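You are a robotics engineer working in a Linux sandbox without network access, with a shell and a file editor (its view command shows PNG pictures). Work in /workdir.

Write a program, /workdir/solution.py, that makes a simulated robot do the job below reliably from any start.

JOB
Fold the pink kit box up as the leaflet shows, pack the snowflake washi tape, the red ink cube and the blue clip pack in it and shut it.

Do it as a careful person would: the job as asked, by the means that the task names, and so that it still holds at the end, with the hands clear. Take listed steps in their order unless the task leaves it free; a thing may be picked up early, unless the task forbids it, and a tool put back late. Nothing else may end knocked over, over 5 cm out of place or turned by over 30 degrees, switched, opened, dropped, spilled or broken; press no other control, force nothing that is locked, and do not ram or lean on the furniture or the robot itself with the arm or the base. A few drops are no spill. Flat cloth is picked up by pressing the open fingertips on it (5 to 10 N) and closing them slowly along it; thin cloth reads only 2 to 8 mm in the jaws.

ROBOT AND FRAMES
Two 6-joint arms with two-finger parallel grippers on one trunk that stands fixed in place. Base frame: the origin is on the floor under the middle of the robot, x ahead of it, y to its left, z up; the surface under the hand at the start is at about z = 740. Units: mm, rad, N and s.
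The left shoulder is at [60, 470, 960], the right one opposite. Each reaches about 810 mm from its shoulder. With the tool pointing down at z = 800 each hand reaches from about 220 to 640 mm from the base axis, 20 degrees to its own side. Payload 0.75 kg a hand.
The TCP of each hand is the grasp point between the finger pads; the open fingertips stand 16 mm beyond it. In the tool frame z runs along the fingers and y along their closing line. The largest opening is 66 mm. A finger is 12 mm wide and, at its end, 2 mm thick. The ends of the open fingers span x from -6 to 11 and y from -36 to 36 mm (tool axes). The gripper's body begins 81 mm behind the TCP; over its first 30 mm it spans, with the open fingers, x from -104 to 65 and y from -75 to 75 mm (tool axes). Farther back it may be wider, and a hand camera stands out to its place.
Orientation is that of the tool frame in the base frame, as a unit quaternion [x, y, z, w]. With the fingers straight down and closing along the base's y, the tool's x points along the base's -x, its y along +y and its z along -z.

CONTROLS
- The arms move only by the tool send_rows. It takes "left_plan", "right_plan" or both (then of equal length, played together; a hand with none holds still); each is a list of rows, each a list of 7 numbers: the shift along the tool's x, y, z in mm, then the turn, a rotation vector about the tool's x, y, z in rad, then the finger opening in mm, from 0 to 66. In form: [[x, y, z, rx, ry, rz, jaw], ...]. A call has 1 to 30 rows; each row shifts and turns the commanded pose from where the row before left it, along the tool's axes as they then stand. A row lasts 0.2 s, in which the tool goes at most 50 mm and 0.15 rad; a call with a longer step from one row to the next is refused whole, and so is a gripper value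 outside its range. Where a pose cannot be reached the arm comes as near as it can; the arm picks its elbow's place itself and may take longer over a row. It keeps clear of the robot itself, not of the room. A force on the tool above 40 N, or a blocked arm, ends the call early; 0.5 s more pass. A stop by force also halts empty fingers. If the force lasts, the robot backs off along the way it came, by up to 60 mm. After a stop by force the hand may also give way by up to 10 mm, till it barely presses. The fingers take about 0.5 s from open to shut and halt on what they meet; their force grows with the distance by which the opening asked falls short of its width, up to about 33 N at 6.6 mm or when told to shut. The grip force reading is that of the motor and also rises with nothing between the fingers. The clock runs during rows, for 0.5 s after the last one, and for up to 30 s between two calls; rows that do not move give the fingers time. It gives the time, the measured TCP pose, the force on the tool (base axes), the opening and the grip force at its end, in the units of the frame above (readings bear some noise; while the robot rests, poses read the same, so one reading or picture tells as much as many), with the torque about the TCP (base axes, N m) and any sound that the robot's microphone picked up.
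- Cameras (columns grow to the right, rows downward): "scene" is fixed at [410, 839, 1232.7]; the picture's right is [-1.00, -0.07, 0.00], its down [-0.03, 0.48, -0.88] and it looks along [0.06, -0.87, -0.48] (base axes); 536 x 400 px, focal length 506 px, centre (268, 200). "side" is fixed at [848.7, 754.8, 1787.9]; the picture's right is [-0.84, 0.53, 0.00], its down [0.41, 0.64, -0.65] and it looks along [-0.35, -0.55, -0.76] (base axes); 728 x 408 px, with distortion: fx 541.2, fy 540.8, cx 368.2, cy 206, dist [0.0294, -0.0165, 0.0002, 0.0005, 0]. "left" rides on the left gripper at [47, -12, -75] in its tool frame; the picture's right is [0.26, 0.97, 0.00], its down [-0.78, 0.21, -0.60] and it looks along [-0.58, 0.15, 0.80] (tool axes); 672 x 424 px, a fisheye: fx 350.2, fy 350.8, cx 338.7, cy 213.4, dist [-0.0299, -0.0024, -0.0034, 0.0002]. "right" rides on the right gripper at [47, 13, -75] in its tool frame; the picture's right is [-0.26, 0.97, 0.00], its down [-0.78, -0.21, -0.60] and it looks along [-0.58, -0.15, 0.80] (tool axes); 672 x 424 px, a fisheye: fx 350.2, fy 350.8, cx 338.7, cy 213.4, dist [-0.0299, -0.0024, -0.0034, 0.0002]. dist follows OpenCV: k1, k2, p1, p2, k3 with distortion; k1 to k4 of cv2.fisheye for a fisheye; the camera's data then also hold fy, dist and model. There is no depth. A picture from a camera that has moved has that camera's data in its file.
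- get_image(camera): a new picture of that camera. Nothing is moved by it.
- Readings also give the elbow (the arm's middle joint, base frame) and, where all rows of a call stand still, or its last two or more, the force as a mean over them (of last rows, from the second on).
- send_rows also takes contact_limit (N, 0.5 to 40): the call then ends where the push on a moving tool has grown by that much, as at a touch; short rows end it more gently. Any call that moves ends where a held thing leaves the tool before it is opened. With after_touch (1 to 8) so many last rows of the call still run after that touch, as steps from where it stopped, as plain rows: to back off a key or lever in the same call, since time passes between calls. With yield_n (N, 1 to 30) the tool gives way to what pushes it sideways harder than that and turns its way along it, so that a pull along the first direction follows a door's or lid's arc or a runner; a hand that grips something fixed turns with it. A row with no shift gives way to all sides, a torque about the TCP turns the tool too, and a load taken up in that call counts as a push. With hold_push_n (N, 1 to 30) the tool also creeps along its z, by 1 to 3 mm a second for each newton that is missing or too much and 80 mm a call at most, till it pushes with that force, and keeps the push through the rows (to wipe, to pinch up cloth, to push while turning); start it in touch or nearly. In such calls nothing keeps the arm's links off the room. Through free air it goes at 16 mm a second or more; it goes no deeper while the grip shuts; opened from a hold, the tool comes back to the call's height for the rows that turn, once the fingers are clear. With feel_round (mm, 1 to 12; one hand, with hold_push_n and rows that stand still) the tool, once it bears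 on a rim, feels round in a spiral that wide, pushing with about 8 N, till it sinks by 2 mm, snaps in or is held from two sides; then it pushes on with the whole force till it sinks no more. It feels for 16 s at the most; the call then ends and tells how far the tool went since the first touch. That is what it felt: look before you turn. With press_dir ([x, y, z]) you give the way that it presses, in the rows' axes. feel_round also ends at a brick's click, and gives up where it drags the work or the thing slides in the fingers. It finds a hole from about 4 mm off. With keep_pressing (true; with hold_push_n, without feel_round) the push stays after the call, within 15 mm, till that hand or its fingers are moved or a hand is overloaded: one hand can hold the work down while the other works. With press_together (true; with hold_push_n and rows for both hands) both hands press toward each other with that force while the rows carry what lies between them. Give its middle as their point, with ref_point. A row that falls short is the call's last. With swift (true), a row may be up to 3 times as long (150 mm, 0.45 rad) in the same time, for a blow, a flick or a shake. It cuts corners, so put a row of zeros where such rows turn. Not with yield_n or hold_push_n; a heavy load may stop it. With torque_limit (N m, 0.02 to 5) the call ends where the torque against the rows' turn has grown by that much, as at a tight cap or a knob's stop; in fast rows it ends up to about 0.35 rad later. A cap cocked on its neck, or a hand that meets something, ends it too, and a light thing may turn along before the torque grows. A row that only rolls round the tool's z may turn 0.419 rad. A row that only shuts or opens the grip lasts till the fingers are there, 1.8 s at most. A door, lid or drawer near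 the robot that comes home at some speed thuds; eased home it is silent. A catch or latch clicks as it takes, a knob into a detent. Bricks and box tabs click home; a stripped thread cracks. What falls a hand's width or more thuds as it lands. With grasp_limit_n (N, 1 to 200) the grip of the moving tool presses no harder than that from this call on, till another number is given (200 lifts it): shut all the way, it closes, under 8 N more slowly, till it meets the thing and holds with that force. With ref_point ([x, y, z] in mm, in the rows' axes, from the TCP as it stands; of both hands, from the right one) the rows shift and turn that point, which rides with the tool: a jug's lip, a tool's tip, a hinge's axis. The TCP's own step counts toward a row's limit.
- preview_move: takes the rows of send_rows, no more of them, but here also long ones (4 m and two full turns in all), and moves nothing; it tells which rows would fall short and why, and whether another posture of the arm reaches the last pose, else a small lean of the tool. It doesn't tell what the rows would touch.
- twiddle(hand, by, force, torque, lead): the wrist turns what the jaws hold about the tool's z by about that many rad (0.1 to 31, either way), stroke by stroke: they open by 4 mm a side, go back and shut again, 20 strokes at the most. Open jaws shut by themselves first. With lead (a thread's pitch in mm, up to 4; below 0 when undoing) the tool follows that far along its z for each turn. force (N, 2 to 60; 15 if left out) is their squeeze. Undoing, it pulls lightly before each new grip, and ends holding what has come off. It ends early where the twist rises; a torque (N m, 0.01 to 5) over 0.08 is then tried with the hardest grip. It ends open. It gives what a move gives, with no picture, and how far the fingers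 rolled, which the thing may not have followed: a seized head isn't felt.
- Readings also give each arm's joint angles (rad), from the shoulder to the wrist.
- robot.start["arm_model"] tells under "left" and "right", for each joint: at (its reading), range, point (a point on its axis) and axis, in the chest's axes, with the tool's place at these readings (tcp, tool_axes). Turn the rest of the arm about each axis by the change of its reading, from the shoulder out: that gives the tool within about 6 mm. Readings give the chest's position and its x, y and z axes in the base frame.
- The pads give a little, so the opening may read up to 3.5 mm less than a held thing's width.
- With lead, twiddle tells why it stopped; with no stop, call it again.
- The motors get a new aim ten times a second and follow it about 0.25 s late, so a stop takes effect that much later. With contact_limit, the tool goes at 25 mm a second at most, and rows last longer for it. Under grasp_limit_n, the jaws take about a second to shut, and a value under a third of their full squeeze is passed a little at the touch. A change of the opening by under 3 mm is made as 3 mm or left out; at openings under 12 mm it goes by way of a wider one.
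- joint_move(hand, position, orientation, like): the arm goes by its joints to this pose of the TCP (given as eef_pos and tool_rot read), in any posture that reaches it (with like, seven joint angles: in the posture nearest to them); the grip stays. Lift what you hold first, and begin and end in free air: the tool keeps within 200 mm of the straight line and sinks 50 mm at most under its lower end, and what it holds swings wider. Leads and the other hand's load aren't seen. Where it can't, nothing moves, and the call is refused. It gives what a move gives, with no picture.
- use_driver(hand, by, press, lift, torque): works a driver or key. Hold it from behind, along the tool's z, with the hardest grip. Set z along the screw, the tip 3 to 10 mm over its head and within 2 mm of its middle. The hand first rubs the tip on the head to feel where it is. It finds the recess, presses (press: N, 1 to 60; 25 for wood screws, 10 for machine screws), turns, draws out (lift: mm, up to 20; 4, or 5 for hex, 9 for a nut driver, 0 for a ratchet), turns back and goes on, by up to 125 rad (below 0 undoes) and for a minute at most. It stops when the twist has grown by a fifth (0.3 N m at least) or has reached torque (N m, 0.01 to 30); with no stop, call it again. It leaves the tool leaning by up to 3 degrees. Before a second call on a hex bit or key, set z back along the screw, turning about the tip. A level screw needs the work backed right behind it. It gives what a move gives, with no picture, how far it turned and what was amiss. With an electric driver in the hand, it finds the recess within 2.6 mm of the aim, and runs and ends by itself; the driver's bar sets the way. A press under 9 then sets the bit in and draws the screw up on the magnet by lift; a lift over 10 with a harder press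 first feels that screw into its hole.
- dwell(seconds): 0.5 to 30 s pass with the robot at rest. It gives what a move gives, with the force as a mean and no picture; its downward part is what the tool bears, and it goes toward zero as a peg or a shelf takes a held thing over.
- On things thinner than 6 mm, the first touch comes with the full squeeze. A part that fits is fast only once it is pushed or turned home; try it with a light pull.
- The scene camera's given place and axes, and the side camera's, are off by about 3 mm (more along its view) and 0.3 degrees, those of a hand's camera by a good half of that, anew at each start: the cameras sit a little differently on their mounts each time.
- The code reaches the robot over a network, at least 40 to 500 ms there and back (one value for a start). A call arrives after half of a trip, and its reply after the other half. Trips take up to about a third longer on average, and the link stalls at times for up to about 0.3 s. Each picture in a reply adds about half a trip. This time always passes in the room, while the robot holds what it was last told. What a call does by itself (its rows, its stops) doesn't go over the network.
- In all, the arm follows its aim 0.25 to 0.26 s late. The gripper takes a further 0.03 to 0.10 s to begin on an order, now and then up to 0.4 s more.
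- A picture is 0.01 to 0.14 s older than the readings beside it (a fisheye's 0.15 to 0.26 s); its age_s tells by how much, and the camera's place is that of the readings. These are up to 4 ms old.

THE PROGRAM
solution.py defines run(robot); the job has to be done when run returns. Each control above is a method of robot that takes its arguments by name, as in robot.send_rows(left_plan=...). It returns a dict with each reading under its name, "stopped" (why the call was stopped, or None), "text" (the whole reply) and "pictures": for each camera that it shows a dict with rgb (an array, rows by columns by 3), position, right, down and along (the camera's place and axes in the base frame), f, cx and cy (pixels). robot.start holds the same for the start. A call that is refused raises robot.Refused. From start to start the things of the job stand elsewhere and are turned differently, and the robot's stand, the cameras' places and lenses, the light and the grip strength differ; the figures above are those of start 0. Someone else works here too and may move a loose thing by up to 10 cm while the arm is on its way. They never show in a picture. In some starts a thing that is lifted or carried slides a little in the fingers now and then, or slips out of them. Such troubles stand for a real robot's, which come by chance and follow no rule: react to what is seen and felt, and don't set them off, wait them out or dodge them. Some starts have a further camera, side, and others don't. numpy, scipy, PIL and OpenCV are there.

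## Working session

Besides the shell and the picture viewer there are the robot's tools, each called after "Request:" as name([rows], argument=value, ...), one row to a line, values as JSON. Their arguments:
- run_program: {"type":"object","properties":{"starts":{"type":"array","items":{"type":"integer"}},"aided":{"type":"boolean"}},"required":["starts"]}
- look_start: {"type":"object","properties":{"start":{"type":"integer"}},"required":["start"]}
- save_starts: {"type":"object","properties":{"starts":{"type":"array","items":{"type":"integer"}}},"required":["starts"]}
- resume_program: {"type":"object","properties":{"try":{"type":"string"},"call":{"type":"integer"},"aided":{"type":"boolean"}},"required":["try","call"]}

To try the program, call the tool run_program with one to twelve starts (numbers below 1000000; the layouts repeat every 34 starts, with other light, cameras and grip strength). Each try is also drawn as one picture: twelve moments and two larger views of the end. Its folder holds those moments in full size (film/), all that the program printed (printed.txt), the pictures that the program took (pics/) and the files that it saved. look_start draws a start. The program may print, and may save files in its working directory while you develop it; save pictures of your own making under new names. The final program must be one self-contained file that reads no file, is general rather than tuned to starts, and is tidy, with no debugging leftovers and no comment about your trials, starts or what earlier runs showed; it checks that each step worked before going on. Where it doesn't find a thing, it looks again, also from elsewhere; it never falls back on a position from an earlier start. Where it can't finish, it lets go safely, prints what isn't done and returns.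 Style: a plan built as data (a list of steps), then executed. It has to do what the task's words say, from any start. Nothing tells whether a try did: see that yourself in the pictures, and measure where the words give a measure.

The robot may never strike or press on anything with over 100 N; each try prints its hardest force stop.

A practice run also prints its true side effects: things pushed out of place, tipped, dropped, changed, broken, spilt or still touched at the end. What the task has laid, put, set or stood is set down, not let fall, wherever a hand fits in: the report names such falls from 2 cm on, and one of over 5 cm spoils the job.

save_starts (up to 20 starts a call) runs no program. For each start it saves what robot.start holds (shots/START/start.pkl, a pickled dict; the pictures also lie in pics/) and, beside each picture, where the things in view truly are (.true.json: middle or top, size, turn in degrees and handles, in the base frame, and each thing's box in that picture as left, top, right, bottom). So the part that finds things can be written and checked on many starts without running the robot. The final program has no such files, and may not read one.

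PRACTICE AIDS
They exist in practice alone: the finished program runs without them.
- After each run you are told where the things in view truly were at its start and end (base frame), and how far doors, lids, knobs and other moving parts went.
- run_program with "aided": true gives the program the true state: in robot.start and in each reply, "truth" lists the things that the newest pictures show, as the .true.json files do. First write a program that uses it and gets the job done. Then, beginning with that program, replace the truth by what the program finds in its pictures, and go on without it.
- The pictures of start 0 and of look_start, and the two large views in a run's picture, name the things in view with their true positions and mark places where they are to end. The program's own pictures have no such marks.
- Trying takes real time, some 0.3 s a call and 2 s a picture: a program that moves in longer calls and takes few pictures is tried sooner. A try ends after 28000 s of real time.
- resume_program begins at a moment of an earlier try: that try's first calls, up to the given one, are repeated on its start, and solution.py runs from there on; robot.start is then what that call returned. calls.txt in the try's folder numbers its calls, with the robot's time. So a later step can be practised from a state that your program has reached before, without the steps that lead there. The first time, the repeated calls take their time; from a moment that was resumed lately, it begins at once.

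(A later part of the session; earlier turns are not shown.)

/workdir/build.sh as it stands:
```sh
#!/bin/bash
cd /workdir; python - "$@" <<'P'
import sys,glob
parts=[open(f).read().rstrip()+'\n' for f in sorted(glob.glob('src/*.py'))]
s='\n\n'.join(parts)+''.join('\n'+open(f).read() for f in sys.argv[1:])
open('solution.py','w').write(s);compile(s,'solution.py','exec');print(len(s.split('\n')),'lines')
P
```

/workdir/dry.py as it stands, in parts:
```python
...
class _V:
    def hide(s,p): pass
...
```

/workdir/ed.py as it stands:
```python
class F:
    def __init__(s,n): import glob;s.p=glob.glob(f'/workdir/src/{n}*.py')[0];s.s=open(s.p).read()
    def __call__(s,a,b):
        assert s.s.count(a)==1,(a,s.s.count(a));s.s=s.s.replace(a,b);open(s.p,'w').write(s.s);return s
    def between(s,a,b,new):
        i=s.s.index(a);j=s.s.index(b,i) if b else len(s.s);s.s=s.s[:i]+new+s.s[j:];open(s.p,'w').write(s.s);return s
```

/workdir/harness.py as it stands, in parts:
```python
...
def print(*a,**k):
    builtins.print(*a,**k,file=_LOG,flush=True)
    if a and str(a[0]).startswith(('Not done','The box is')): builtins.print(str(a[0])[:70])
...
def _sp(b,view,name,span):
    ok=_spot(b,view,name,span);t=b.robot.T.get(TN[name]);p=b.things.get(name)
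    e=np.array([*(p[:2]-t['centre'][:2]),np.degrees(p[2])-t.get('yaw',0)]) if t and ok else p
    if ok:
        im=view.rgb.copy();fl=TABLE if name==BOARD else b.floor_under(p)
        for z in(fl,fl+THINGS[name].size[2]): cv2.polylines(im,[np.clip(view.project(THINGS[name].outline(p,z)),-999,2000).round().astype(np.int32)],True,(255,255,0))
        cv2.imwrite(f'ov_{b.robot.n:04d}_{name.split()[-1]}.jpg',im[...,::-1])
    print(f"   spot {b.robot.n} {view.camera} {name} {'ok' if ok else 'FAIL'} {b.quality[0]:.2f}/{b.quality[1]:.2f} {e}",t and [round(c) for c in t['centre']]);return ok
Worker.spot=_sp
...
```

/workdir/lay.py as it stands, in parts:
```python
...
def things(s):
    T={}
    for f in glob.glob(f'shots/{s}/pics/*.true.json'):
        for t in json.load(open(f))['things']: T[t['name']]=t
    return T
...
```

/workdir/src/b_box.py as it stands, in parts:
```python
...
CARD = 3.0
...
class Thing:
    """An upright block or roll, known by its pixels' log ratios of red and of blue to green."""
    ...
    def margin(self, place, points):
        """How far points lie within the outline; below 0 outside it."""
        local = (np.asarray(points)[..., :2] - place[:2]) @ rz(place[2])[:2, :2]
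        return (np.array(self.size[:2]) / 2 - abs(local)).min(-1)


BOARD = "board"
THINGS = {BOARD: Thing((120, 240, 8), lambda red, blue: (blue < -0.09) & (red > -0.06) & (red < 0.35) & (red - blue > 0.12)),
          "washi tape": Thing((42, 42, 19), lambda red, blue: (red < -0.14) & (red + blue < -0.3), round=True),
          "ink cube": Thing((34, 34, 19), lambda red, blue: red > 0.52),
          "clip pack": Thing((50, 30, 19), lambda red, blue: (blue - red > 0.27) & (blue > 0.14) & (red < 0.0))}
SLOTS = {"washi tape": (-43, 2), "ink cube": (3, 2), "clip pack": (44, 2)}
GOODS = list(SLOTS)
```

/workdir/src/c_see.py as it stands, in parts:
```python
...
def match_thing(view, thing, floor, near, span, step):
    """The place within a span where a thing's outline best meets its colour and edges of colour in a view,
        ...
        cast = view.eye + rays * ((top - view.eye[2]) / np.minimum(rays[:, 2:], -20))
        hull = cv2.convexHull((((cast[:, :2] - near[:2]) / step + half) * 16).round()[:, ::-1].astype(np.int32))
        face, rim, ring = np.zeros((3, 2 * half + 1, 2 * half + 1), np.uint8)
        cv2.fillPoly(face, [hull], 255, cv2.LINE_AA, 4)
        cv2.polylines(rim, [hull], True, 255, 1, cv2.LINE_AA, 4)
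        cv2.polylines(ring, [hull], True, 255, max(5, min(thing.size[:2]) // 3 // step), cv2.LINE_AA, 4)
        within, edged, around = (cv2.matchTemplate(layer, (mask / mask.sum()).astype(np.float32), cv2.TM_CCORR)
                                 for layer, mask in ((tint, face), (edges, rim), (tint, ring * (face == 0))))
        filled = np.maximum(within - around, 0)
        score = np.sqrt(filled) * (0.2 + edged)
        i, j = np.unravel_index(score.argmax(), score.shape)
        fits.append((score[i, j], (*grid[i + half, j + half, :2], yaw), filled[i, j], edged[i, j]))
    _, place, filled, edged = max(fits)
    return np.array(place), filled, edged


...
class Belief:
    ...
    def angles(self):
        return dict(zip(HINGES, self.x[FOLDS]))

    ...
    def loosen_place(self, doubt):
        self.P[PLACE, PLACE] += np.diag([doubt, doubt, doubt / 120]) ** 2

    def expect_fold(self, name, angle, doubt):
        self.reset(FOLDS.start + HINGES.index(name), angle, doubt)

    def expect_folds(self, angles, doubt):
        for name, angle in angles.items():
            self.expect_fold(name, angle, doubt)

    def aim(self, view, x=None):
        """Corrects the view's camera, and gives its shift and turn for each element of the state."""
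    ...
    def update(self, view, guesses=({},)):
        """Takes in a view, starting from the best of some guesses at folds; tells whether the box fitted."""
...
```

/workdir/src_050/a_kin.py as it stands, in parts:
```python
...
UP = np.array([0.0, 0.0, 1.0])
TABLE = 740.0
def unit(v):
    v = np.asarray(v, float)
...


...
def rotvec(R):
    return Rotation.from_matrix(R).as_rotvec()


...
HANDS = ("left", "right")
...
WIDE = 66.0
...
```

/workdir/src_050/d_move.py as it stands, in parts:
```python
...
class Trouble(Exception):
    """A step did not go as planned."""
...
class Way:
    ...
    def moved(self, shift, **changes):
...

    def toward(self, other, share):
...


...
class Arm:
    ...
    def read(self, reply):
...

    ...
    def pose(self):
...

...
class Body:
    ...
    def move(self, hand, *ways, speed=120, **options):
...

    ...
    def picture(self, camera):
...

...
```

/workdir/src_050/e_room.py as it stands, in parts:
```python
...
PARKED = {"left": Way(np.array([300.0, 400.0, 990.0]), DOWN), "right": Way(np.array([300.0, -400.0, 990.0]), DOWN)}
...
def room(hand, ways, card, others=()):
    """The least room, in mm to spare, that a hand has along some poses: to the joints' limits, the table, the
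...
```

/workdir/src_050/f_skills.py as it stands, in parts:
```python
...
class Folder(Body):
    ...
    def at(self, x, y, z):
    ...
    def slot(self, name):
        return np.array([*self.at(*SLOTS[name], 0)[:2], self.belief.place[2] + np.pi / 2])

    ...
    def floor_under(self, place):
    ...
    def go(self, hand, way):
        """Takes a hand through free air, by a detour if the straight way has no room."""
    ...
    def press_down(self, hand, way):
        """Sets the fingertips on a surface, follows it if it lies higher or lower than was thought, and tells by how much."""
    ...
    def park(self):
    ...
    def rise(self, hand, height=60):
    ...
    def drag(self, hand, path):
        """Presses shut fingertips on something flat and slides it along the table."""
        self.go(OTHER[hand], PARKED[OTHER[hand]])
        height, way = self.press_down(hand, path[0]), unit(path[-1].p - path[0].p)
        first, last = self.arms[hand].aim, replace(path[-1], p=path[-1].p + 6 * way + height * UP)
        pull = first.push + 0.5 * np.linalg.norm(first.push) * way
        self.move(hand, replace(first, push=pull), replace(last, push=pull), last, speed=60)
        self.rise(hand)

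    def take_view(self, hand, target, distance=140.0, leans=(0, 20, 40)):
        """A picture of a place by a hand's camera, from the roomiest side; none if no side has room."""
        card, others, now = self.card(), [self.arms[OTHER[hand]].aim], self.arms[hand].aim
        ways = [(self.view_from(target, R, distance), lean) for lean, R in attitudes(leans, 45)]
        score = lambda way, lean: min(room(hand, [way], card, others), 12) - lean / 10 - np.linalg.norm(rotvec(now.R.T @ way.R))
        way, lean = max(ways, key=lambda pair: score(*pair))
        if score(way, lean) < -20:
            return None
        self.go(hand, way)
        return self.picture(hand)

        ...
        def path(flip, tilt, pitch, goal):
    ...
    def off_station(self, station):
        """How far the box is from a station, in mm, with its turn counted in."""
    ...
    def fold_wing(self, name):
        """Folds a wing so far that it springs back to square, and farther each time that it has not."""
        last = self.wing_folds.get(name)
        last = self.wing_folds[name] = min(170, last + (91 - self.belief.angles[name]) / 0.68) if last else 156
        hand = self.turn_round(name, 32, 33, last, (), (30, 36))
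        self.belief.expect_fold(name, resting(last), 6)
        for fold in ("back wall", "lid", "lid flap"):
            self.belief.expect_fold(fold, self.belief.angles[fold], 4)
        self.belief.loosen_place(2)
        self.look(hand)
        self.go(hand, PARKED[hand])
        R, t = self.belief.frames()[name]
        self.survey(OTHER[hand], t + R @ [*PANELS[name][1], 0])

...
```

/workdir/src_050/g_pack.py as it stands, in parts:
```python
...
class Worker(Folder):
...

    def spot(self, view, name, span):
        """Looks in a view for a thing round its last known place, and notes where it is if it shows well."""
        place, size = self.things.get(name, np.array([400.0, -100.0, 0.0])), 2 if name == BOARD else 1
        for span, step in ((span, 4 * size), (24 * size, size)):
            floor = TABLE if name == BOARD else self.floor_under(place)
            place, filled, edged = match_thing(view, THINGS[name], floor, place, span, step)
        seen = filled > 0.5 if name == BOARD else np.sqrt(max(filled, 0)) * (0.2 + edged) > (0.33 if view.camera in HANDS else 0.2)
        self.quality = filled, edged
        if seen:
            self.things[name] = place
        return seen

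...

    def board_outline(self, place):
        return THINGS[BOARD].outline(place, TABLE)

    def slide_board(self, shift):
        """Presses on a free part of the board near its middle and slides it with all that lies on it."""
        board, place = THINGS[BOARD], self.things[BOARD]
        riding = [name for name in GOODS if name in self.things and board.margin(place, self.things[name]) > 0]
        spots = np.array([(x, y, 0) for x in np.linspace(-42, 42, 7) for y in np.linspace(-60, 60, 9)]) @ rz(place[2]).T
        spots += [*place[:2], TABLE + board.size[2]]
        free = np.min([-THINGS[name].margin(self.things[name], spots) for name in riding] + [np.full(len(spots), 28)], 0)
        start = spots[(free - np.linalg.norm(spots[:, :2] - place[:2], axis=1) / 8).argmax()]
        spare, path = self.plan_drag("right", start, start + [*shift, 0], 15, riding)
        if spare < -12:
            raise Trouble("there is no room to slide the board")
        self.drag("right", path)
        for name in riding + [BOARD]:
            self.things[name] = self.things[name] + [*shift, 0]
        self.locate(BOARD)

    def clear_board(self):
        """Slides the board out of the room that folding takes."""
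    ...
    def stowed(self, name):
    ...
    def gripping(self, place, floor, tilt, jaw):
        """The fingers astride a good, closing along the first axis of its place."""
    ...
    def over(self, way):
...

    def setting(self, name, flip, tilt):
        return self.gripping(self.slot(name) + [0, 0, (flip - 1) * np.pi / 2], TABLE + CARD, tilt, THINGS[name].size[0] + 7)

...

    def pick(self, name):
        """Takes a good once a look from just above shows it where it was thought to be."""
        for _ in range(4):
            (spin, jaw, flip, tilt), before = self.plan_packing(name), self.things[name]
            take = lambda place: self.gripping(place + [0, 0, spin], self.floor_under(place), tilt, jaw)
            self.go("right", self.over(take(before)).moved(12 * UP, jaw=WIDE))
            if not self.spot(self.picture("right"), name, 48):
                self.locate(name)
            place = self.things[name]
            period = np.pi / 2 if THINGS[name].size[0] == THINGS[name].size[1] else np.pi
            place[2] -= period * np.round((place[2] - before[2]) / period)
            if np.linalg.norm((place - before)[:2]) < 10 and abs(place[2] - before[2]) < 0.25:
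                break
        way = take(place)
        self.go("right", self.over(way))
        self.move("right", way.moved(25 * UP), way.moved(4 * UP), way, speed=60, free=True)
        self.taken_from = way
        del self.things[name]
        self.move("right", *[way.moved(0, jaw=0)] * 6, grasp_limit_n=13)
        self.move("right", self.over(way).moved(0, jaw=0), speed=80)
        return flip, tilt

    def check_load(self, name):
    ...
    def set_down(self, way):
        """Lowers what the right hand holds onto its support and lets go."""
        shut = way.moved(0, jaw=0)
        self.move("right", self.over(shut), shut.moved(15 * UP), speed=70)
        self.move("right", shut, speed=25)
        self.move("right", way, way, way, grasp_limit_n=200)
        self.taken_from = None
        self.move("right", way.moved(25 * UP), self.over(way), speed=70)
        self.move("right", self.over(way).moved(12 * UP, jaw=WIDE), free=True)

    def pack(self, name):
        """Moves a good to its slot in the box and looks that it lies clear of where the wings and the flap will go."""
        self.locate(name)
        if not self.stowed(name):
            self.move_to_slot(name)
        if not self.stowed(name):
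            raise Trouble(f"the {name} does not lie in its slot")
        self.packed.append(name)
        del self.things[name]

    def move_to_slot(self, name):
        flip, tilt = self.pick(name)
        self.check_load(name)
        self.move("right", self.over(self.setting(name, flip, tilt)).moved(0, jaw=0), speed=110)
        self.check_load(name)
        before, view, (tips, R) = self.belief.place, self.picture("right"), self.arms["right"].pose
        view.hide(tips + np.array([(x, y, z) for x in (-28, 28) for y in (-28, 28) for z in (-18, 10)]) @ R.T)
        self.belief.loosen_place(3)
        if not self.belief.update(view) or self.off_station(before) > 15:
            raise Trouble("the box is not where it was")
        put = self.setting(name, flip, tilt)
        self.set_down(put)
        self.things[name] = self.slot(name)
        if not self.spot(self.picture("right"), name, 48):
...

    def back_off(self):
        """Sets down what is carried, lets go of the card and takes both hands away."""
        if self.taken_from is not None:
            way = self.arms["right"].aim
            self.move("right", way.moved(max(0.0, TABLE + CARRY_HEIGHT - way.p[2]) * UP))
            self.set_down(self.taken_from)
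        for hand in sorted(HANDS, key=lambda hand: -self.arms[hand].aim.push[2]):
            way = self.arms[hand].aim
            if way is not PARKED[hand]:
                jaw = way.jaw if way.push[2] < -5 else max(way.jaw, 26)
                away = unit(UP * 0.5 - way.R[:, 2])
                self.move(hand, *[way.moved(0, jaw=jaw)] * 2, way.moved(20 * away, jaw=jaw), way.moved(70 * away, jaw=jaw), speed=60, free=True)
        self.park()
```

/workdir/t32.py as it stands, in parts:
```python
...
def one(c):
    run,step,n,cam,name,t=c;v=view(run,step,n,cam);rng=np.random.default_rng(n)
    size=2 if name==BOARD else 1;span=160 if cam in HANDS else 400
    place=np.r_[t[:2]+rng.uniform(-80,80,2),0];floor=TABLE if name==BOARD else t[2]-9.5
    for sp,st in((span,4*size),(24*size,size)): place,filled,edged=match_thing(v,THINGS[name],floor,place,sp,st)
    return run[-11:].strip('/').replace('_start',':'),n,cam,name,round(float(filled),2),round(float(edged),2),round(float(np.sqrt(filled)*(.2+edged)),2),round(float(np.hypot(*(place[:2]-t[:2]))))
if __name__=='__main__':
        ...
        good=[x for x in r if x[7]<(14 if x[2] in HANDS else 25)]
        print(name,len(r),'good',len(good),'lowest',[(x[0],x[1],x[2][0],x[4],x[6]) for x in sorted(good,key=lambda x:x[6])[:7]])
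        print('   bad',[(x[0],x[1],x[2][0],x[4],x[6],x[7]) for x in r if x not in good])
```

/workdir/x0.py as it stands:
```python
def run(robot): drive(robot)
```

View /workdir/v/a.png

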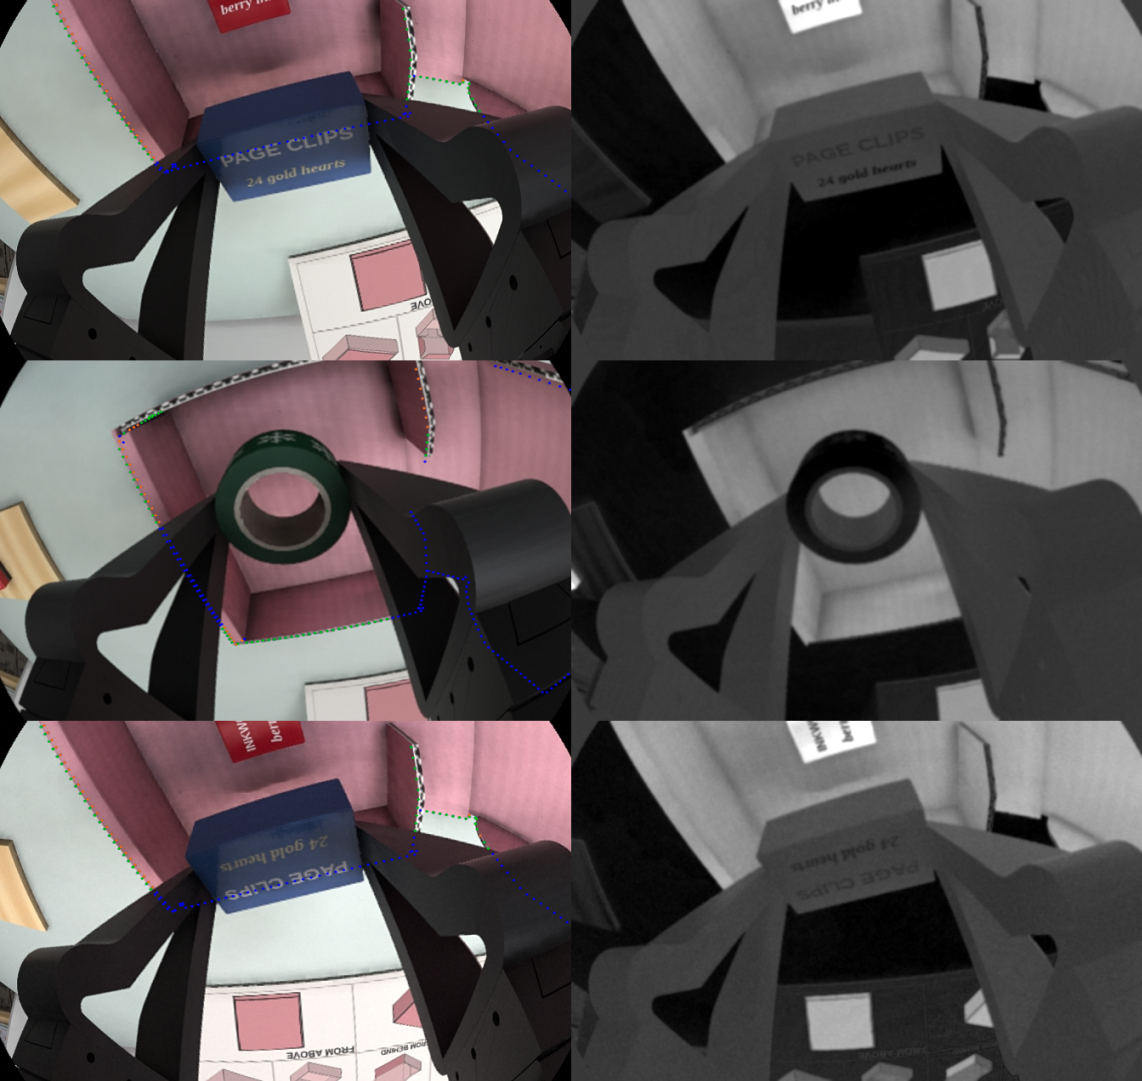

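```bash
cd /workdir; python - <<'E'
from ed import F
f=F('b_')
f("lambda red, blue: red > 0.52)","lambda red, blue: red > 0.68)")
f('Thing((50, 30, 19)','Thing((30, 50, 19)')
f('''SLOTS = {"washi tape": (-43, 2), "ink cube": (3, 2), "clip pack": (44, 2)}''',
'''# Where the goods go in the box, and the direction in which the fingers close on them there.
SLOTS = {"washi tape": (-34, 2, 90), "clip pack": (26, -13, 90), "ink cube": (24, 29, 0)}''')
f=F('f_')
f("""        return np.array([*self.at(*SLOTS[name], 0)[:2], self.belief.place[2] + np.pi / 2])""",
"""        x, y, angle = SLOTS[name]
        return np.array([*self.at(x, y, 0)[:2], self.belief.place[2] + np.radians(angle)])""")
f.between('''        height, way = self.press_down(hand, path[0])''','''    def take_view''','''        arm, way = self.arms[hand], unit(path[-1].p - path[0].p)
        height, pull = self.press_down(hand, path[0]), path[0].push + 0.5 * np.linalg.norm(path[0].push) * way
        self.move(hand, replace(arm.aim, push=pull), speed=60)
        for share in np.linspace(0, 1, 2 + int(np.linalg.norm(path[-1].p - path[0].p) / 70))[1:]:
            self.move(hand, path[0].toward(path[-1], share).moved(6 * way + height * UP, push=pull), speed=60)
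            height += np.clip((arm.pose[0] - arm.aim.p)[2], -3, 3)
        self.move(hand, replace(arm.aim, push=path[0].push), speed=60)
        self.rise(hand)

''')
f("if last else 156","if last else 159")
f("""        for fold in ("back wall", "lid", "lid flap"):
            self.belief.expect_fold(fold, self.belief.angles[fold], 4)
""","""        self.belief.expect_folds({fold: self.belief.angles[fold] for fold in ("back wall", "lid")}, 4)
        self.belief.expect_fold("lid flap", min(self.belief.angles["lid flap"], 8), 5)
""")
f('''        """Folds a wing so far that it springs back to square, and farther each time that it has not."""''',
'''        """Folds a wing so far that it springs back to square, and farther each time that it has not. The hand
        bends the flap straight meanwhile."""''')
f=F('g_')
f.between("    def spot(self","    def board_outline",'''    def riding(self):
        """The goods that lie on the board."""
        return [name for name in GOODS if name in self.things and self.floor_under(self.things[name]) > TABLE + CARD]

    def note(self, name, place):
        for good in self.riding() if name == BOARD else ():
            self.things[good] = self.things[good] + (place - self.things[BOARD]) * [1, 1, 0]
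        self.things[name] = place

    def spot(self, view, name, span):
        """Looks in a view for a thing round its last known place, and notes where it is if it shows well."""
        place, size = self.things.get(name, np.array([400.0, -100.0, 0.0])), 2 if name == BOARD else 1
        for span, step in ((span if name in self.things else 400, 4 * size), (24 * size, size)):
            floor = TABLE if name == BOARD else self.floor_under(place)
            place, score = match_thing(view, THINGS[name], floor, place, span, step)
        seen = score > (0.33 if view.camera in HANDS else 0.2)
        self.quality = score
        if seen:
            self.note(name, place)
        return seen

    def look_over(self, name, target, distance, lean):
        """Looks for a thing from above a point with the right hand's camera."""
        self.go("left", PARKED["left"])
        view = self.take_view("right", np.array([*target[:2], TABLE]), distance, (lean, lean + 18))
        seen = view is not None and self.spot(view, name, 160)
        for other in GOODS if seen and name == BOARD else ():
            if other not in self.packed:
                self.spot(view, other, 80)
        return seen

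    def locate(self, name):
        """Finds a thing: near its last known place, else where the fixed cameras show it, else all over the table."""
        distance = 260 if name == BOARD else 150
        near_by = lambda: any(self.look_over(name, self.things[name], distance, lean) for lean in (0, 25))
        if name in self.things and near_by():
            return
        self.park()
        if any(self.spot(self.picture(camera), name, 400) and near_by() for camera in self.fixed_cameras):
            return
        last = self.things.pop(name, None)
        for target in [self.at(0, 0, 0), (400, -100), (400, -320), (300, -200), (500, -200), (400, 80)]:
            if self.look_over(name, target, 260, 10) and near_by():
                return
        if last is not None:
            self.things[name] = last
        raise Trouble(f"the {name} is not to be seen")

    def locate_all(self):
        """Finds the board and the goods that are still to be packed."""
        self.locate(BOARD)
        for name in GOODS:
            if name not in self.things and name not in self.packed:
                self.locate(name)

''')
f("""        board, place = THINGS[BOARD], self.things[BOARD]
        riding = [name for name in GOODS if name in self.things and board.margin(place, self.things[name]) > 0]
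""","""        place, riding = self.things[BOARD], self.riding()
""")
f("TABLE + board.size[2]]","TABLE + THINGS[BOARD].size[2]]")
f("start + [*shift, 0], 15, riding)","start + [*shift, 0], 19, riding)")
f("""        for name in riding + [BOARD]:
            self.things[name] = self.things[name] + [*shift, 0]
""","""        self.note(BOARD, place + [*shift, 0])
""")
f("""        self.locate(BOARD)
        self.look_over(BOARD, self.things[BOARD], 240, 0)
""","""        self.locate_all()
""")
f.between("    def setting(self","    def pick(self",'''    def setting(self, name, flip, tilt, width):
        return self.gripping(self.slot(name) + [0, 0, (flip - 1) * np.pi / 2], TABLE + CARD, tilt, width + 7)

    def plan_packing(self, name):
        """The turn of the hand on a good, its opening, and its flip and tilt in the box, that leave most room."""
        thing, place, card, plans = THINGS[name], self.things[name], self.card([name]), []
        width = thing.size[0]
        for spin in np.radians(np.arange(0, 360, 30 if thing.round else 90 if width == thing.size[1] else 180)):
            for tilt in (0, -14, 14):
                take = self.gripping(place + [0, 0, spin], self.floor_under(place), tilt, width)
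                closing = lambda jaw: [replace(take, jaw=part) for part in np.linspace(width, jaw, 5)]
                spare, jaw = max((min(room("right", closing(jaw), card), 8) + (jaw - width) / 8, jaw)
                                 for jaw in (min(WIDE, width + 26), width + 16, width + 9))
                for flip in (1, -1):
                    put = self.setting(name, flip, tilt, width)
                    route = [self.over(take).toward(self.over(put), share) for share in np.linspace(0, 1, 6)]
                    rest = min(room("right", [put] + route, card), 8)
                    effort = abs(tilt) / 4 + np.linalg.norm(rotvec(take.R.T @ put.R))
                    plans.append((spare + rest - effort, spin, jaw, flip, tilt))
        spare, *plan = max(plans)
        print('   plan', round(spare), np.round(plan, 1))
        if spare < -25:
            raise Trouble(f"the {name} is out of reach")
        return plan

    def look_at_grip(self, name, way):
        """Looks for a good in the attitude of gripping it, from a little aside, where its top does not glare."""
        self.go("right", self.over(way).moved(16 * UP + 25 * way.R[:, 0], jaw=WIDE))
        if not self.spot(self.picture("right"), name, 48):
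            self.locate(name)

''')
f("""            self.go("right", self.over(take(before)).moved(12 * UP, jaw=WIDE))
            if not self.spot(self.picture("right"), name, 48):
                self.locate(name)
""","""            self.look_at_grip(name, take(before))
""")
f("""        self.move("right", self.over(way).moved(12 * UP, jaw=WIDE), free=True)
""","")
f.between("    def pack(self","    def back_off",'''    def pack(self, name):
        """Moves a good to its slot in the box and looks that it lies clear of where the wings and the flap will go."""
        self.locate_all()
        flip, tilt = self.pick(name)
        put = lambda: self.setting(name, flip, tilt, self.arms["right"].opening + 1)
        self.check_load(name)
        self.move("right", self.over(put()).moved(0, jaw=0), speed=110)
        before, view, (tips, R) = self.belief.place, self.picture("right"), self.arms["right"].pose
        view.hide(tips + np.array([(x, y, z) for x in (-32, 32) for y in (-28, 28) for z in (-18, 10)]) @ R.T)
        self.check_load(name)
        self.belief.loosen_place(3)
        if not (self.belief.update(view) or any(map(self.look, self.fixed_cameras))) or self.off_station(before) > 15:
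            raise Trouble("the box is not where it was")
        way = put()
        self.set_down(way)
        self.things[name] = self.slot(name)
        self.look_at_grip(name, way)
        if not self.stowed(name):
            raise Trouble(f"the {name} does not lie in its slot")
        self.packed.append(name)
        del self.things[name]

''')
f=F('c_')
f("""    and the shares of its face and of its outline that do.\"\"\"""","""    and how well it does.\"\"\"""")
f("""        filled = np.maximum(within - around, 0)
        score = np.sqrt(filled) * (0.2 + edged)
""","""        score = np.sqrt(np.maximum(within - around, 0)) * (0.2 + edged)
""")
f("yaw), filled[i, j], edged[i, j]))","yaw)))")
f("""    _, place, filled, edged = max(fits)
    return np.array(place), filled, edged""","""    score, place = max(fits)
    return np.array(place), score""")
s=open('harness.py').read()
s=s.replace("{b.quality[0]:.2f}/{b.quality[1]:.2f} {e}","{b.quality:.2f} {e}")
open('harness.py','w').write(s)
s=open('t32.py').read()
s=s.replace("place,filled,edged=match_thing","place,score=match_thing").replace("round(float(filled),2),round(float(edged),2),round(float(np.sqrt(filled)*(.2+edged)),2)","0,0,round(float(score),2)").replace("x[4],x[6]","x[6]")
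open('t32.py','w').write(s)
E
OMP_NUM_THREADS=1 python t32.py ink; cat dry.py
```

```text
ink cube 112 good 101 lowest [('050:8', 35, 'r', 0.08), ('050:33', 36, 'r', 0.11), ('049:0', 35, 'r', 0.14), ('050:33', 62, 'r', 0.14), ('050:8', 42, 'r', 0.33), ('049:10', 43, 'r', 0.43), ('050:8', 466, 'r', 0.47)]
   bad [('049:10', 36, 'r', 0.0, 309), ('049:13', 565, 'r', 0.05, 31), ('049:13', 573, 'r', 0.0, 263), ('049:2', 602, 'r', 0.09, 57), ('049:2', 610, 'r', 0.24, 114), ('049:2', 617, 'r', 0.24, 37), ('049:3', 581, 'r', 0.18, 35), ('049:3', 589, 'r', 0.27, 72), ('050:4', 35, 'r', 0.0, 284), ('050:9', 35, 'r', 0.0, 284), ('050:9', 501, 'r', 0.0, 193)]
"dry run of the whole plan from true layouts: perfect arms, no pictures.  python dry.py [-n STEPS] STARTS"
from off import *
import os
N={'snowflake washi tape':'washi tape','red ink cube':'ink cube','blue clip pack':'clip pack'}
OUT=[]
def _p(*a):
    t=' '.join(map(str,a)).strip()
    if t.startswith('plan') and float(t.split()[1])>=int(os.environ.get('LIM',0)) or t.startswith('re-anchor'): return
    OUT.append(t[:90])
import builtins,off;_print=builtins.print;off.print=_p
class FakeRobot:
    class Refused(Exception): pass
def _play(b,steps,free=False,**o):
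    f=sys._getframe(1)
    while f.f_code.co_name in('move','together'): f=f.f_back
    for h,ways in steps.items():
        a=b.arms[h];s=strain(h,ways)
        if s>0.03: OUT.append(f'STRAIN {h} {s:.2f} {f.f_code.co_name}:{f.f_lineno}')
        for w in ways: a.rows_to(w)
        a.q=a.q_aim.copy();a.opening=max(a.aim.jaw,30 if b.taken_from else 8.4 if f.f_code.co_name=='roll_over' else 2.0)
    b.rows+=max(map(len,steps.values()))
def _jump(b,h,way):
    a=b.arms[h];a.q=a.q_aim=inverse(h,way.p,way.R);a.assume_command(a.q);a.aim=way
Body.play=_play;Body.jump=_jump;Body.picture=lambda b,c:None;Body.wait=lambda b,s:None;Body.look=lambda b,c,g=None:True
Belief.update=lambda B,v,g=[{}]:[B.expect_folds(g[0],1) if 'lid flap' in g[0] else 0]
class _V:
    def hide(s,p): pass
Body.picture=lambda b,c:_V()
def _fb(b,g=[{}],reach=0):
    for k,a in g[0].items(): b.belief.expect_fold(k,a,1)
    b.park()
Worker.find_box=_fb;Worker.spot=lambda b,v,n,s:True
_tow=Folder.tow
def tow(b,g):
    r=_tow(b,g);b.tows.append(b.belief.place);return r
Folder.tow=tow
def make(s):
    r=FakeRobot();r.start=shot(s);b=Worker(r);T=truth(s);b.rows=0;b.tows=[];b.belief.x[:24]=0
    a,m,c=(np.array(T[n]['centre'][:2]) for n in N);B=T['pink kit box']
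    b.things={N[n]:np.array([*T[n]['centre'][:2],np.radians(T[n].get('yaw',0))]) for n in N};b.things[BOARD]=np.array([*(a+c+m)/3,np.arctan2(*(c-a)[::-1])-np.pi/2])
    b.belief.expect_place((*B['centre'][:2],np.radians(B['yaw'])),1);return b
if __name__=='__main__':
    A=sys.argv[1:];n=len(PLAN)
    if A[0]=='-n': n=int(A[1]);A=A[2:]
    for s in map(int,A):
        b=make(s);t=time.time();o=[]
        for i,st in enumerate(PLAN[:n]):
            OUT.clear();k=len(b.tows);ok=carry_out(b,st)
            if OUT or len(b.tows)>k or not ok: o.append(f"[{i}{'' if ok else ' FAILED'}] "+(f'tows {len(b.tows)-k} ' if len(b.tows)>k else '')+'; '.join(OUT[:5]))
            if not ok: break
        _print(s,f'rows {b.rows} cpu {time.time()-t:.0f}',' '.join(o),flush=True)
```

```bash
cd /workdir; sed -i 's/Body.look=lambda b,c,g=None:True/Body.look=lambda b,c,g=None:True;Worker.check_load=lambda b,n:setattr(b.arms["right"],"opening",THINGS[n].size[0]-1.5)/' dry.py; (LIM=14 python dry.py 4 9 15 & LIM=14 python dry.py 33 16 17; wait) 2>&1 | cut -c1-1200
```

```text
33 rows 4066 cpu 21 [2] tows 3  [3] plan 13 left ('left side', 1, -38) [4] tows 2 plan 0 right ('right side', -1, 0) [5] plan 11 right ('left side', -1, 22) [6] tows 2 plan 1 left ('right side', 1, -38) [12] plan 5 right ('front wall', -1, 22) [13] plan 6 right ('front wall', -1, 0) [16] plan 8 left ('back wall', 1, 22) [23] plan 11 [ 3.1 60.   1.  14. ]
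4 rows 3890 cpu 21 [2] tows 3  [3] plan 10 left ('left side', 1, -38) [4] tows 2 plan 0 right ('right side', 1, 0) [5] plan 11 right ('left side', 1, -22) [6] tows 2 plan 1 left ('right side', 1, -38) [12] plan 6 right ('front wall', -1, 22) [13] plan 6 right ('front wall', -1, 0) [16] plan 8 left ('back wall', 1, 22) [23] plan 11 [ 3.1 60.   1.  14. ]
16 rows 3876 cpu 20 [2] tows 3  [3] plan 13 left ('left side', 1, -38) [4] tows 2 plan 0 right ('right side', 1, 0) [5] plan 12 right ('left side', 1, -22) [6] tows 2 plan 1 left ('right side', 1, -38) [12] plan 6 right ('front wall', -1, 22) [13] plan 6 right ('front wall', -1, 0) [16] plan 7 left ('back wall', 1, 22) [23] plan 12 [ 1.6 60.   1.  14. ]
9 rows 4075 cpu 20 [2] tows 4  [3] plan 12 left ('left side', 1, -38) [4] tows 2 plan 0 right ('right side', 1, 0) [5] plan 11 right ('left side', -1, 22) [6] tows 2 plan 1 left ('right side', 1, -38) [12] plan 5 right ('front wall', -1, 22) [13] plan 6 right ('front wall', -1, 0) [16] plan 6 left ('back wall', 1, 22) [23] plan 11 [ 0. 60.  1. 14.]
15 rows 3853 cpu 20 [2] tows 2  [3] plan 11 left ('left side', 1, -38) [4] tows 2 plan 0 right ('right side', 1, 0) [5] plan 11 right ('left side', -1, 22) [6] tows 2 plan 1 left ('right side', 1, -38) [12] plan 6 right ('front wall', -1, 22) [13] plan 6 right ('front wall', -1, 0) [16] plan 6 left ('back wall', 1, 22) [23] plan 11 [ 4.7 60.   1.  14. ]
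17 rows 3984 cpu 20 [2] tows 3  [3] plan 11 left ('left side', 1, -38) [4] tows 2 plan 0 right ('right side', 1, 0) [5] plan 12 right ('left side', 1, -22) [6] tows 2 plan 1 left ('right side', 1, -38) [12] plan 6 right ('front wall', -1, 22) [13] plan 6 right ('front wall', -1, 0) [16] plan 6 left ('back wall', 1, 22) [23] plan 12 [ 3.1 60.   1.  14. ]
```

```bash
cd /workdir
./build.sh harness.py x0.py; rm -rf src_051; cp -r src src_051
```

```text
2023 lines
```

Request:
run_program(starts=[5,9,33,4,15,16,17,18,19,20,21,22], aided=true)

```text
start 5: the program ran to its end; ended at 1544 s after 690 calls; force stops 0; side effects: none; picture: runs/051_start5/film.png
truly, at the start (base frame, mm): pink kit box middle [327.0, 109.0, 741.0], turned -48.0 degrees; snowflake washi tape middle [316.0, -289.0, 757.0], turned -150.0 degrees; pink kit box inside top [328.0, 110.0, 743.0], turned -48.0 degrees; red ink cube middle [289.0, -215.0, 757.0], turned 18.0 degrees; blue clip pack middle [287.0, -136.0, 757.0], turned 4.0 degrees; pink kit box right side middle [395.0, 35.0, 741.0], turned to -0.0 degrees (shut 90.0, open 0.0); pink kit box right front ear middle [326.0, -27.0, 741.0], turned to -0.0 degrees (shut 90.0, open 0.0); pink kit box front wall middle [260.0, 48.0, 741.0], turned to -0.0 degrees (shut 90.0, open 0.0); pink kit box wall top middle [240.0, 30.0, 741.0], turned to -0.0 degrees (shut 90.0, open 0.0); pink kit box right back ear middle [461.0, 95.0, 741.0], turned to 0.0 degrees (shut 90.0, open 0.0); pink kit box inner wall middle [221.0, 12.0, 741.0], turned to 0.0 degrees (shut 90.0, open 0.0); pink kit box back wall middle [394.0, 170.0, 741.0], turned to -0.0 degrees (shut 90.0, open 0.0); goods board middle [297.0,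 -213.0, 744.0], turned 10.0 degrees; pink kit box left side middle [259.0, 183.0, 741.0], turned to -0.0 degrees (shut 90.0, open 0.0); pink kit box left front ear middle [191.0, 120.0, 741.0], turned to -0.0 degrees (shut 90.0, open 0.0); pink kit box left back ear middle [326.0, 243.0, 741.0], turned to 0.0 degrees (shut 90.0, open 0.0)
truly, at the end (base frame, mm): pink kit box middle [333.0, 50.0, 741.0], turned 1.0 degrees; snowflake washi tape middle [303.0, 52.0, 752.0], turned -153.0 degrees; pink kit box inside top [333.0, 51.0, 743.0], turned 1.0 degrees; red ink cube middle [359.0, 74.0, 752.0], turned 2.0 degrees; blue clip pack middle [357.0, 34.0, 752.0], turned 1.0 degrees; goods board middle [294.0, -225.0, 744.0], turned 5.0 degrees; pink kit box back wall middle [331.0, 117.0, 765.0], turned to 87.5 degrees (shut 90.0, open 0.0); pink kit box left back ear middle [281.0, 112.0, 765.0], turned to 89.4 degrees (shut 90.0, open 0.0); pink kit box right back ear middle [381.0, 114.0, 765.0], turned to 89.4 degrees (shut 90.0, open 0.0); pink kit box lid middle [332.0, 57.0, 786.0], turned to 94.6 degrees (shut 90.0, open 0.0); pink kit box left lid wing middle [261.0, 53.0, 769.0], turned to 90.7 degrees (shut 90.0, open 0.0); pink kit box left side middle [256.0, 48.0, 765.0], turned to 89.6 degrees (shut 90.0, open 0.0); pink kit box right lid wing middle [404.0, 56.0, 769.0], turned to 90.7 degrees (shut 90.0, open 0.0); pink kit box right side middle [409.0, 51.0, 765.0], turned to 89.6 degrees (shut 90.0, open 0.0); pink kit box wall top middle [334.0, -14.0, 788.0], turned to 92.6 degrees (shut 90.0, open 0.0)
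truly, parts that move: pink kit box right side turns from 90 (shut) to 0 (open) degrees: -0 at the start, -0 to 138.6 on the way, 89.6 at the end; pink kit box right front ear turns from 90 (shut) to 0 (open) degrees: -0 at the start, -8.6 to 145.5 on the way, 89.6 at the end; pink kit box front wall turns from 90 (shut) to 0 (open) degrees: -0 at the start, -3.5 to 91.1 on the way, 89.4 at the end; pink kit box wall top turns from 90 (shut) to 0 (open) degrees: -0 at the start, -0.9 to 97.5 on the way, 92.6 at the end; pink kit box right back ear turns from 90 (shut) to 0 (open) degrees: 0 at the start, -8.6 to 145.9 on the way, 89.4 at the end; pink kit box inner wall turns from 90 (shut) to 0 (open) degrees: 0 at the start, -0.2 to 105.9 on the way, 86.5 at the end; pink kit box back wall turns from 90 (shut) to 0 (open) degrees: -0 at the start, -3.1 to 90.6 on the way, 87.5 at the end; pink kit box left side turns from 90 (shut) to 0 (open) degrees: -0 at the start, -0 to 143.4 on the way, 89.6 at the end
The box is folded, packed and shut.

start 9: the program ran to its end; ended at 1424 s after 654 calls; force stops 0; side effects: none; picture: runs/051_start9/film.png
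truly, at the start (base frame, mm): pink kit box middle [387.0, 214.0, 741.0], turned -103.0 degrees; snowflake washi tape middle [306.0, -140.0, 757.0], turned 156.0 degrees; pink kit box inside top [388.0, 214.0, 743.0], turned -103.0 degrees; red ink cube middle [351.0, -75.0, 757.0], turned -36.0 degrees; blue clip pack middle [414.0, -27.0, 757.0], turned -50.0 degrees; pink kit box left side middle [409.0, 312.0, 741.0], turned to -0.0 degrees (shut 90.0, open 0.0); pink kit box back wall middle [474.0, 194.0, 741.0], turned to -0.0 degrees (shut 90.0, open 0.0); pink kit box left back ear middle [496.0, 291.0, 741.0], turned to 0.0 degrees (shut 90.0, open 0.0); pink kit box front wall middle [299.0, 234.0, 741.0], turned to -0.0 degrees (shut 90.0, open 0.0); pink kit box left front ear middle [319.0, 332.0, 741.0], turned to -0.0 degrees (shut 90.0, open 0.0); pink kit box right side middle [364.0, 116.0, 741.0], turned to -0.0 degrees (shut 90.0, open 0.0); pink kit box wall top middle [272.0, 240.0, 741.0], turned to -0.0 degrees (shut 90.0, open 0.0); pink kit box right back ear middle [451.0, 96.0, 741.0], turned to 0.0 degrees (shut 90.0, open 0.0); pink kit box lid middle [557.0, 174.0, 741.0], turned to -0.0 degrees (shut 90.0, open 0.0); pink kit box inner wall middle [247.0, 246.0, 741.0], turned to 0.0 degrees (shut 90.0, open 0.0); pink kit box left lid wing middle [580.0, 261.0, 741.0], turned to 0.0 degrees (shut 90.0, open 0.0)
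truly, at the end (base frame, mm): pink kit box middle [338.0, 137.0, 741.0], turned 1.0 degrees; snowflake washi tape middle [305.0, 140.0, 752.0], turned 149.0 degrees; pink kit box inside top [338.0, 139.0, 743.0], turned 1.0 degrees; red ink cube middle [360.0, 168.0, 752.0], turned -88.0 degrees; blue clip pack middle [361.0, 127.0, 752.0], turned 2.0 degrees; pink kit box back wall middle [337.0, 205.0, 765.0], turned to 87.4 degrees (shut 90.0, open 0.0); pink kit box left back ear middle [287.0, 200.0, 765.0], turned to 89.4 degrees (shut 90.0, open 0.0); pink kit box lid middle [338.0, 144.0, 787.0], turned to 93.6 degrees (shut 90.0, open 0.0); pink kit box left lid wing middle [266.0, 140.0, 770.0], turned to 90.5 degrees (shut 90.0, open 0.0); pink kit box left side middle [262.0, 135.0, 765.0], turned to 89.5 degrees (shut 90.0, open 0.0); pink kit box right lid wing middle [410.0, 143.0, 770.0], turned to 90.0 degrees (shut 90.0, open 0.0); pink kit box right side middle [415.0, 139.0, 765.0], turned to 89.5 degrees (shut 90.0, open 0.0); pink kit box wall top middle [340.0, 74.0, 788.0], turned to 92.0 degrees (shut 90.0, open 0.0); pink kit box lid flap middle [340.0, 82.0, 767.0], turned to 86.0 degrees (shut 90.0, open 0.0); pink kit box inner wall middle [340.0, 77.0, 765.0], turned to 87.1 degrees (shut 90.0, open 0.0); pink kit box left front ear middle [292.0, 73.0, 765.0], turned to 89.6 degrees (shut 90.0, open 0.0)
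truly, parts that move: pink kit box left side turns from 90 (shut) to 0 (open) degrees: -0 at the start, -0 to 142.8 on the way, 89.5 at the end; pink kit box back wall turns from 90 (shut) to 0 (open) degrees: -0 at the start, -2.7 to 90.6 on the way, 87.4 at the end; pink kit box left back ear turns from 90 (shut) to 0 (open) degrees: 0 at the start, -18.7 to 145.8 on the way, 89.4 at the end; pink kit box front wall turns from 90 (shut) to 0 (open) degrees: -0 at the start, -1.3 to 91.1 on the way, 89.4 at the end; pink kit box left front ear turns from 90 (shut) to 0 (open) degrees: -0 at the start, -18.7 to 146 on the way, 89.6 at the end; pink kit box right side turns from 90 (shut) to 0 (open) degrees: -0 at the start, -0.1 to 138.7 on the way, 89.5 at the end; pink kit box wall top turns from 90 (shut) to 0 (open) degrees: -0 at the start, -1.1 to 97.1 on the way, 92 at the end; pink kit box right back ear turns from 90 (shut) to 0 (open) degrees: 0 at the start, -8.6 to 146.4 on the way, 89.4 at the end
The box is folded, packed and shut.

start 33: the program ran to its end; ended at 1536 s after 599 calls; force stops 0; side effects: none; picture: runs/051_start33/film.png
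truly, at the start (base frame, mm): pink kit box middle [430.0, 293.0, 741.0], turned -99.0 degrees; snowflake washi tape middle [507.0, 57.0, 757.0], turned -8.0 degrees; pink kit box inside top [431.0, 293.0, 743.0], turned -99.0 degrees; red ink cube middle [481.0, -18.0, 757.0], turned 160.0 degrees; blue clip pack middle [434.0, -81.0, 757.0], turned 146.0 degrees; goods board middle [474.0, -14.0, 744.0], turned 152.0 degrees; pink kit box front wall middle [340.0, 307.0, 741.0], turned to -0.0 degrees (shut 90.0, open 0.0); pink kit box wall top middle [314.0, 311.0, 741.0], turned to -0.0 degrees (shut 90.0, open 0.0); pink kit box inner wall middle [288.0, 315.0, 741.0], turned to 0.0 degrees (shut 90.0, open 0.0); pink kit box left front ear middle [354.0, 406.0, 741.0], turned to -0.0 degrees (shut 90.0, open 0.0); pink kit box left side middle [445.0, 392.0, 741.0], turned to -0.0 degrees (shut 90.0, open 0.0); pink kit box right front ear middle [323.0, 209.0, 741.0], turned to -0.0 degrees (shut 90.0, open 0.0); pink kit box right side middle [414.0, 194.0, 741.0], turned to -0.0 degrees (shut 90.0, open 0.0); pink kit box back wall middle [519.0, 279.0, 741.0], turned to -0.0 degrees (shut 90.0, open 0.0); pink kit box left back ear middle [534.0, 378.0, 741.0], turned to 0.0 degrees (shut 90.0, open 0.0); pink kit box right back ear middle [503.0, 181.0, 741.0], turned to 0.0 degrees (shut 90.0, open 0.0)
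truly, at the end (base frame, mm): pink kit box middle [338.0, 209.0, 741.0], turned 2.0 degrees; snowflake washi tape middle [298.0, 209.0, 752.0], turned 1.0 degrees; pink kit box inside top [338.0, 211.0, 743.0], turned 2.0 degrees; red ink cube middle [355.0, 243.0, 752.0], turned -178.0 degrees; pink kit box back wall middle [335.0, 276.0, 765.0], turned to 87.4 degrees (shut 90.0, open 0.0); pink kit box left back ear middle [285.0, 270.0, 765.0], turned to 89.4 degrees (shut 90.0, open 0.0); pink kit box right back ear middle [386.0, 274.0, 765.0], turned to 89.4 degrees (shut 90.0, open 0.0); pink kit box lid middle [338.0, 216.0, 787.0], turned to 94.3 degrees (shut 90.0, open 0.0); pink kit box left lid wing middle [266.0, 211.0, 769.0], turned to 90.9 degrees (shut 90.0, open 0.0); pink kit box left side middle [261.0, 206.0, 765.0], turned to 89.5 degrees (shut 90.0, open 0.0); pink kit box right lid wing middle [410.0, 216.0, 769.0], turned to 90.8 degrees (shut 90.0, open 0.0); pink kit box right side middle [415.0, 212.0, 765.0], turned to 89.5 degrees (shut 90.0, open 0.0); pink kit box wall top middle [340.0, 145.0, 789.0], turned to 89.8 degrees (shut 90.0, open 0.0); pink kit box lid flap middle [340.0, 154.0, 766.0], turned to 85.3 degrees (shut 90.0, open 0.0); pink kit box inner wall middle [340.0, 149.0, 765.0], turned to 89.3 degrees (shut 90.0, open 0.0); pink kit box left front ear middle [293.0, 144.0, 765.0], turned to 89.6 degrees (shut 90.0, open 0.0)
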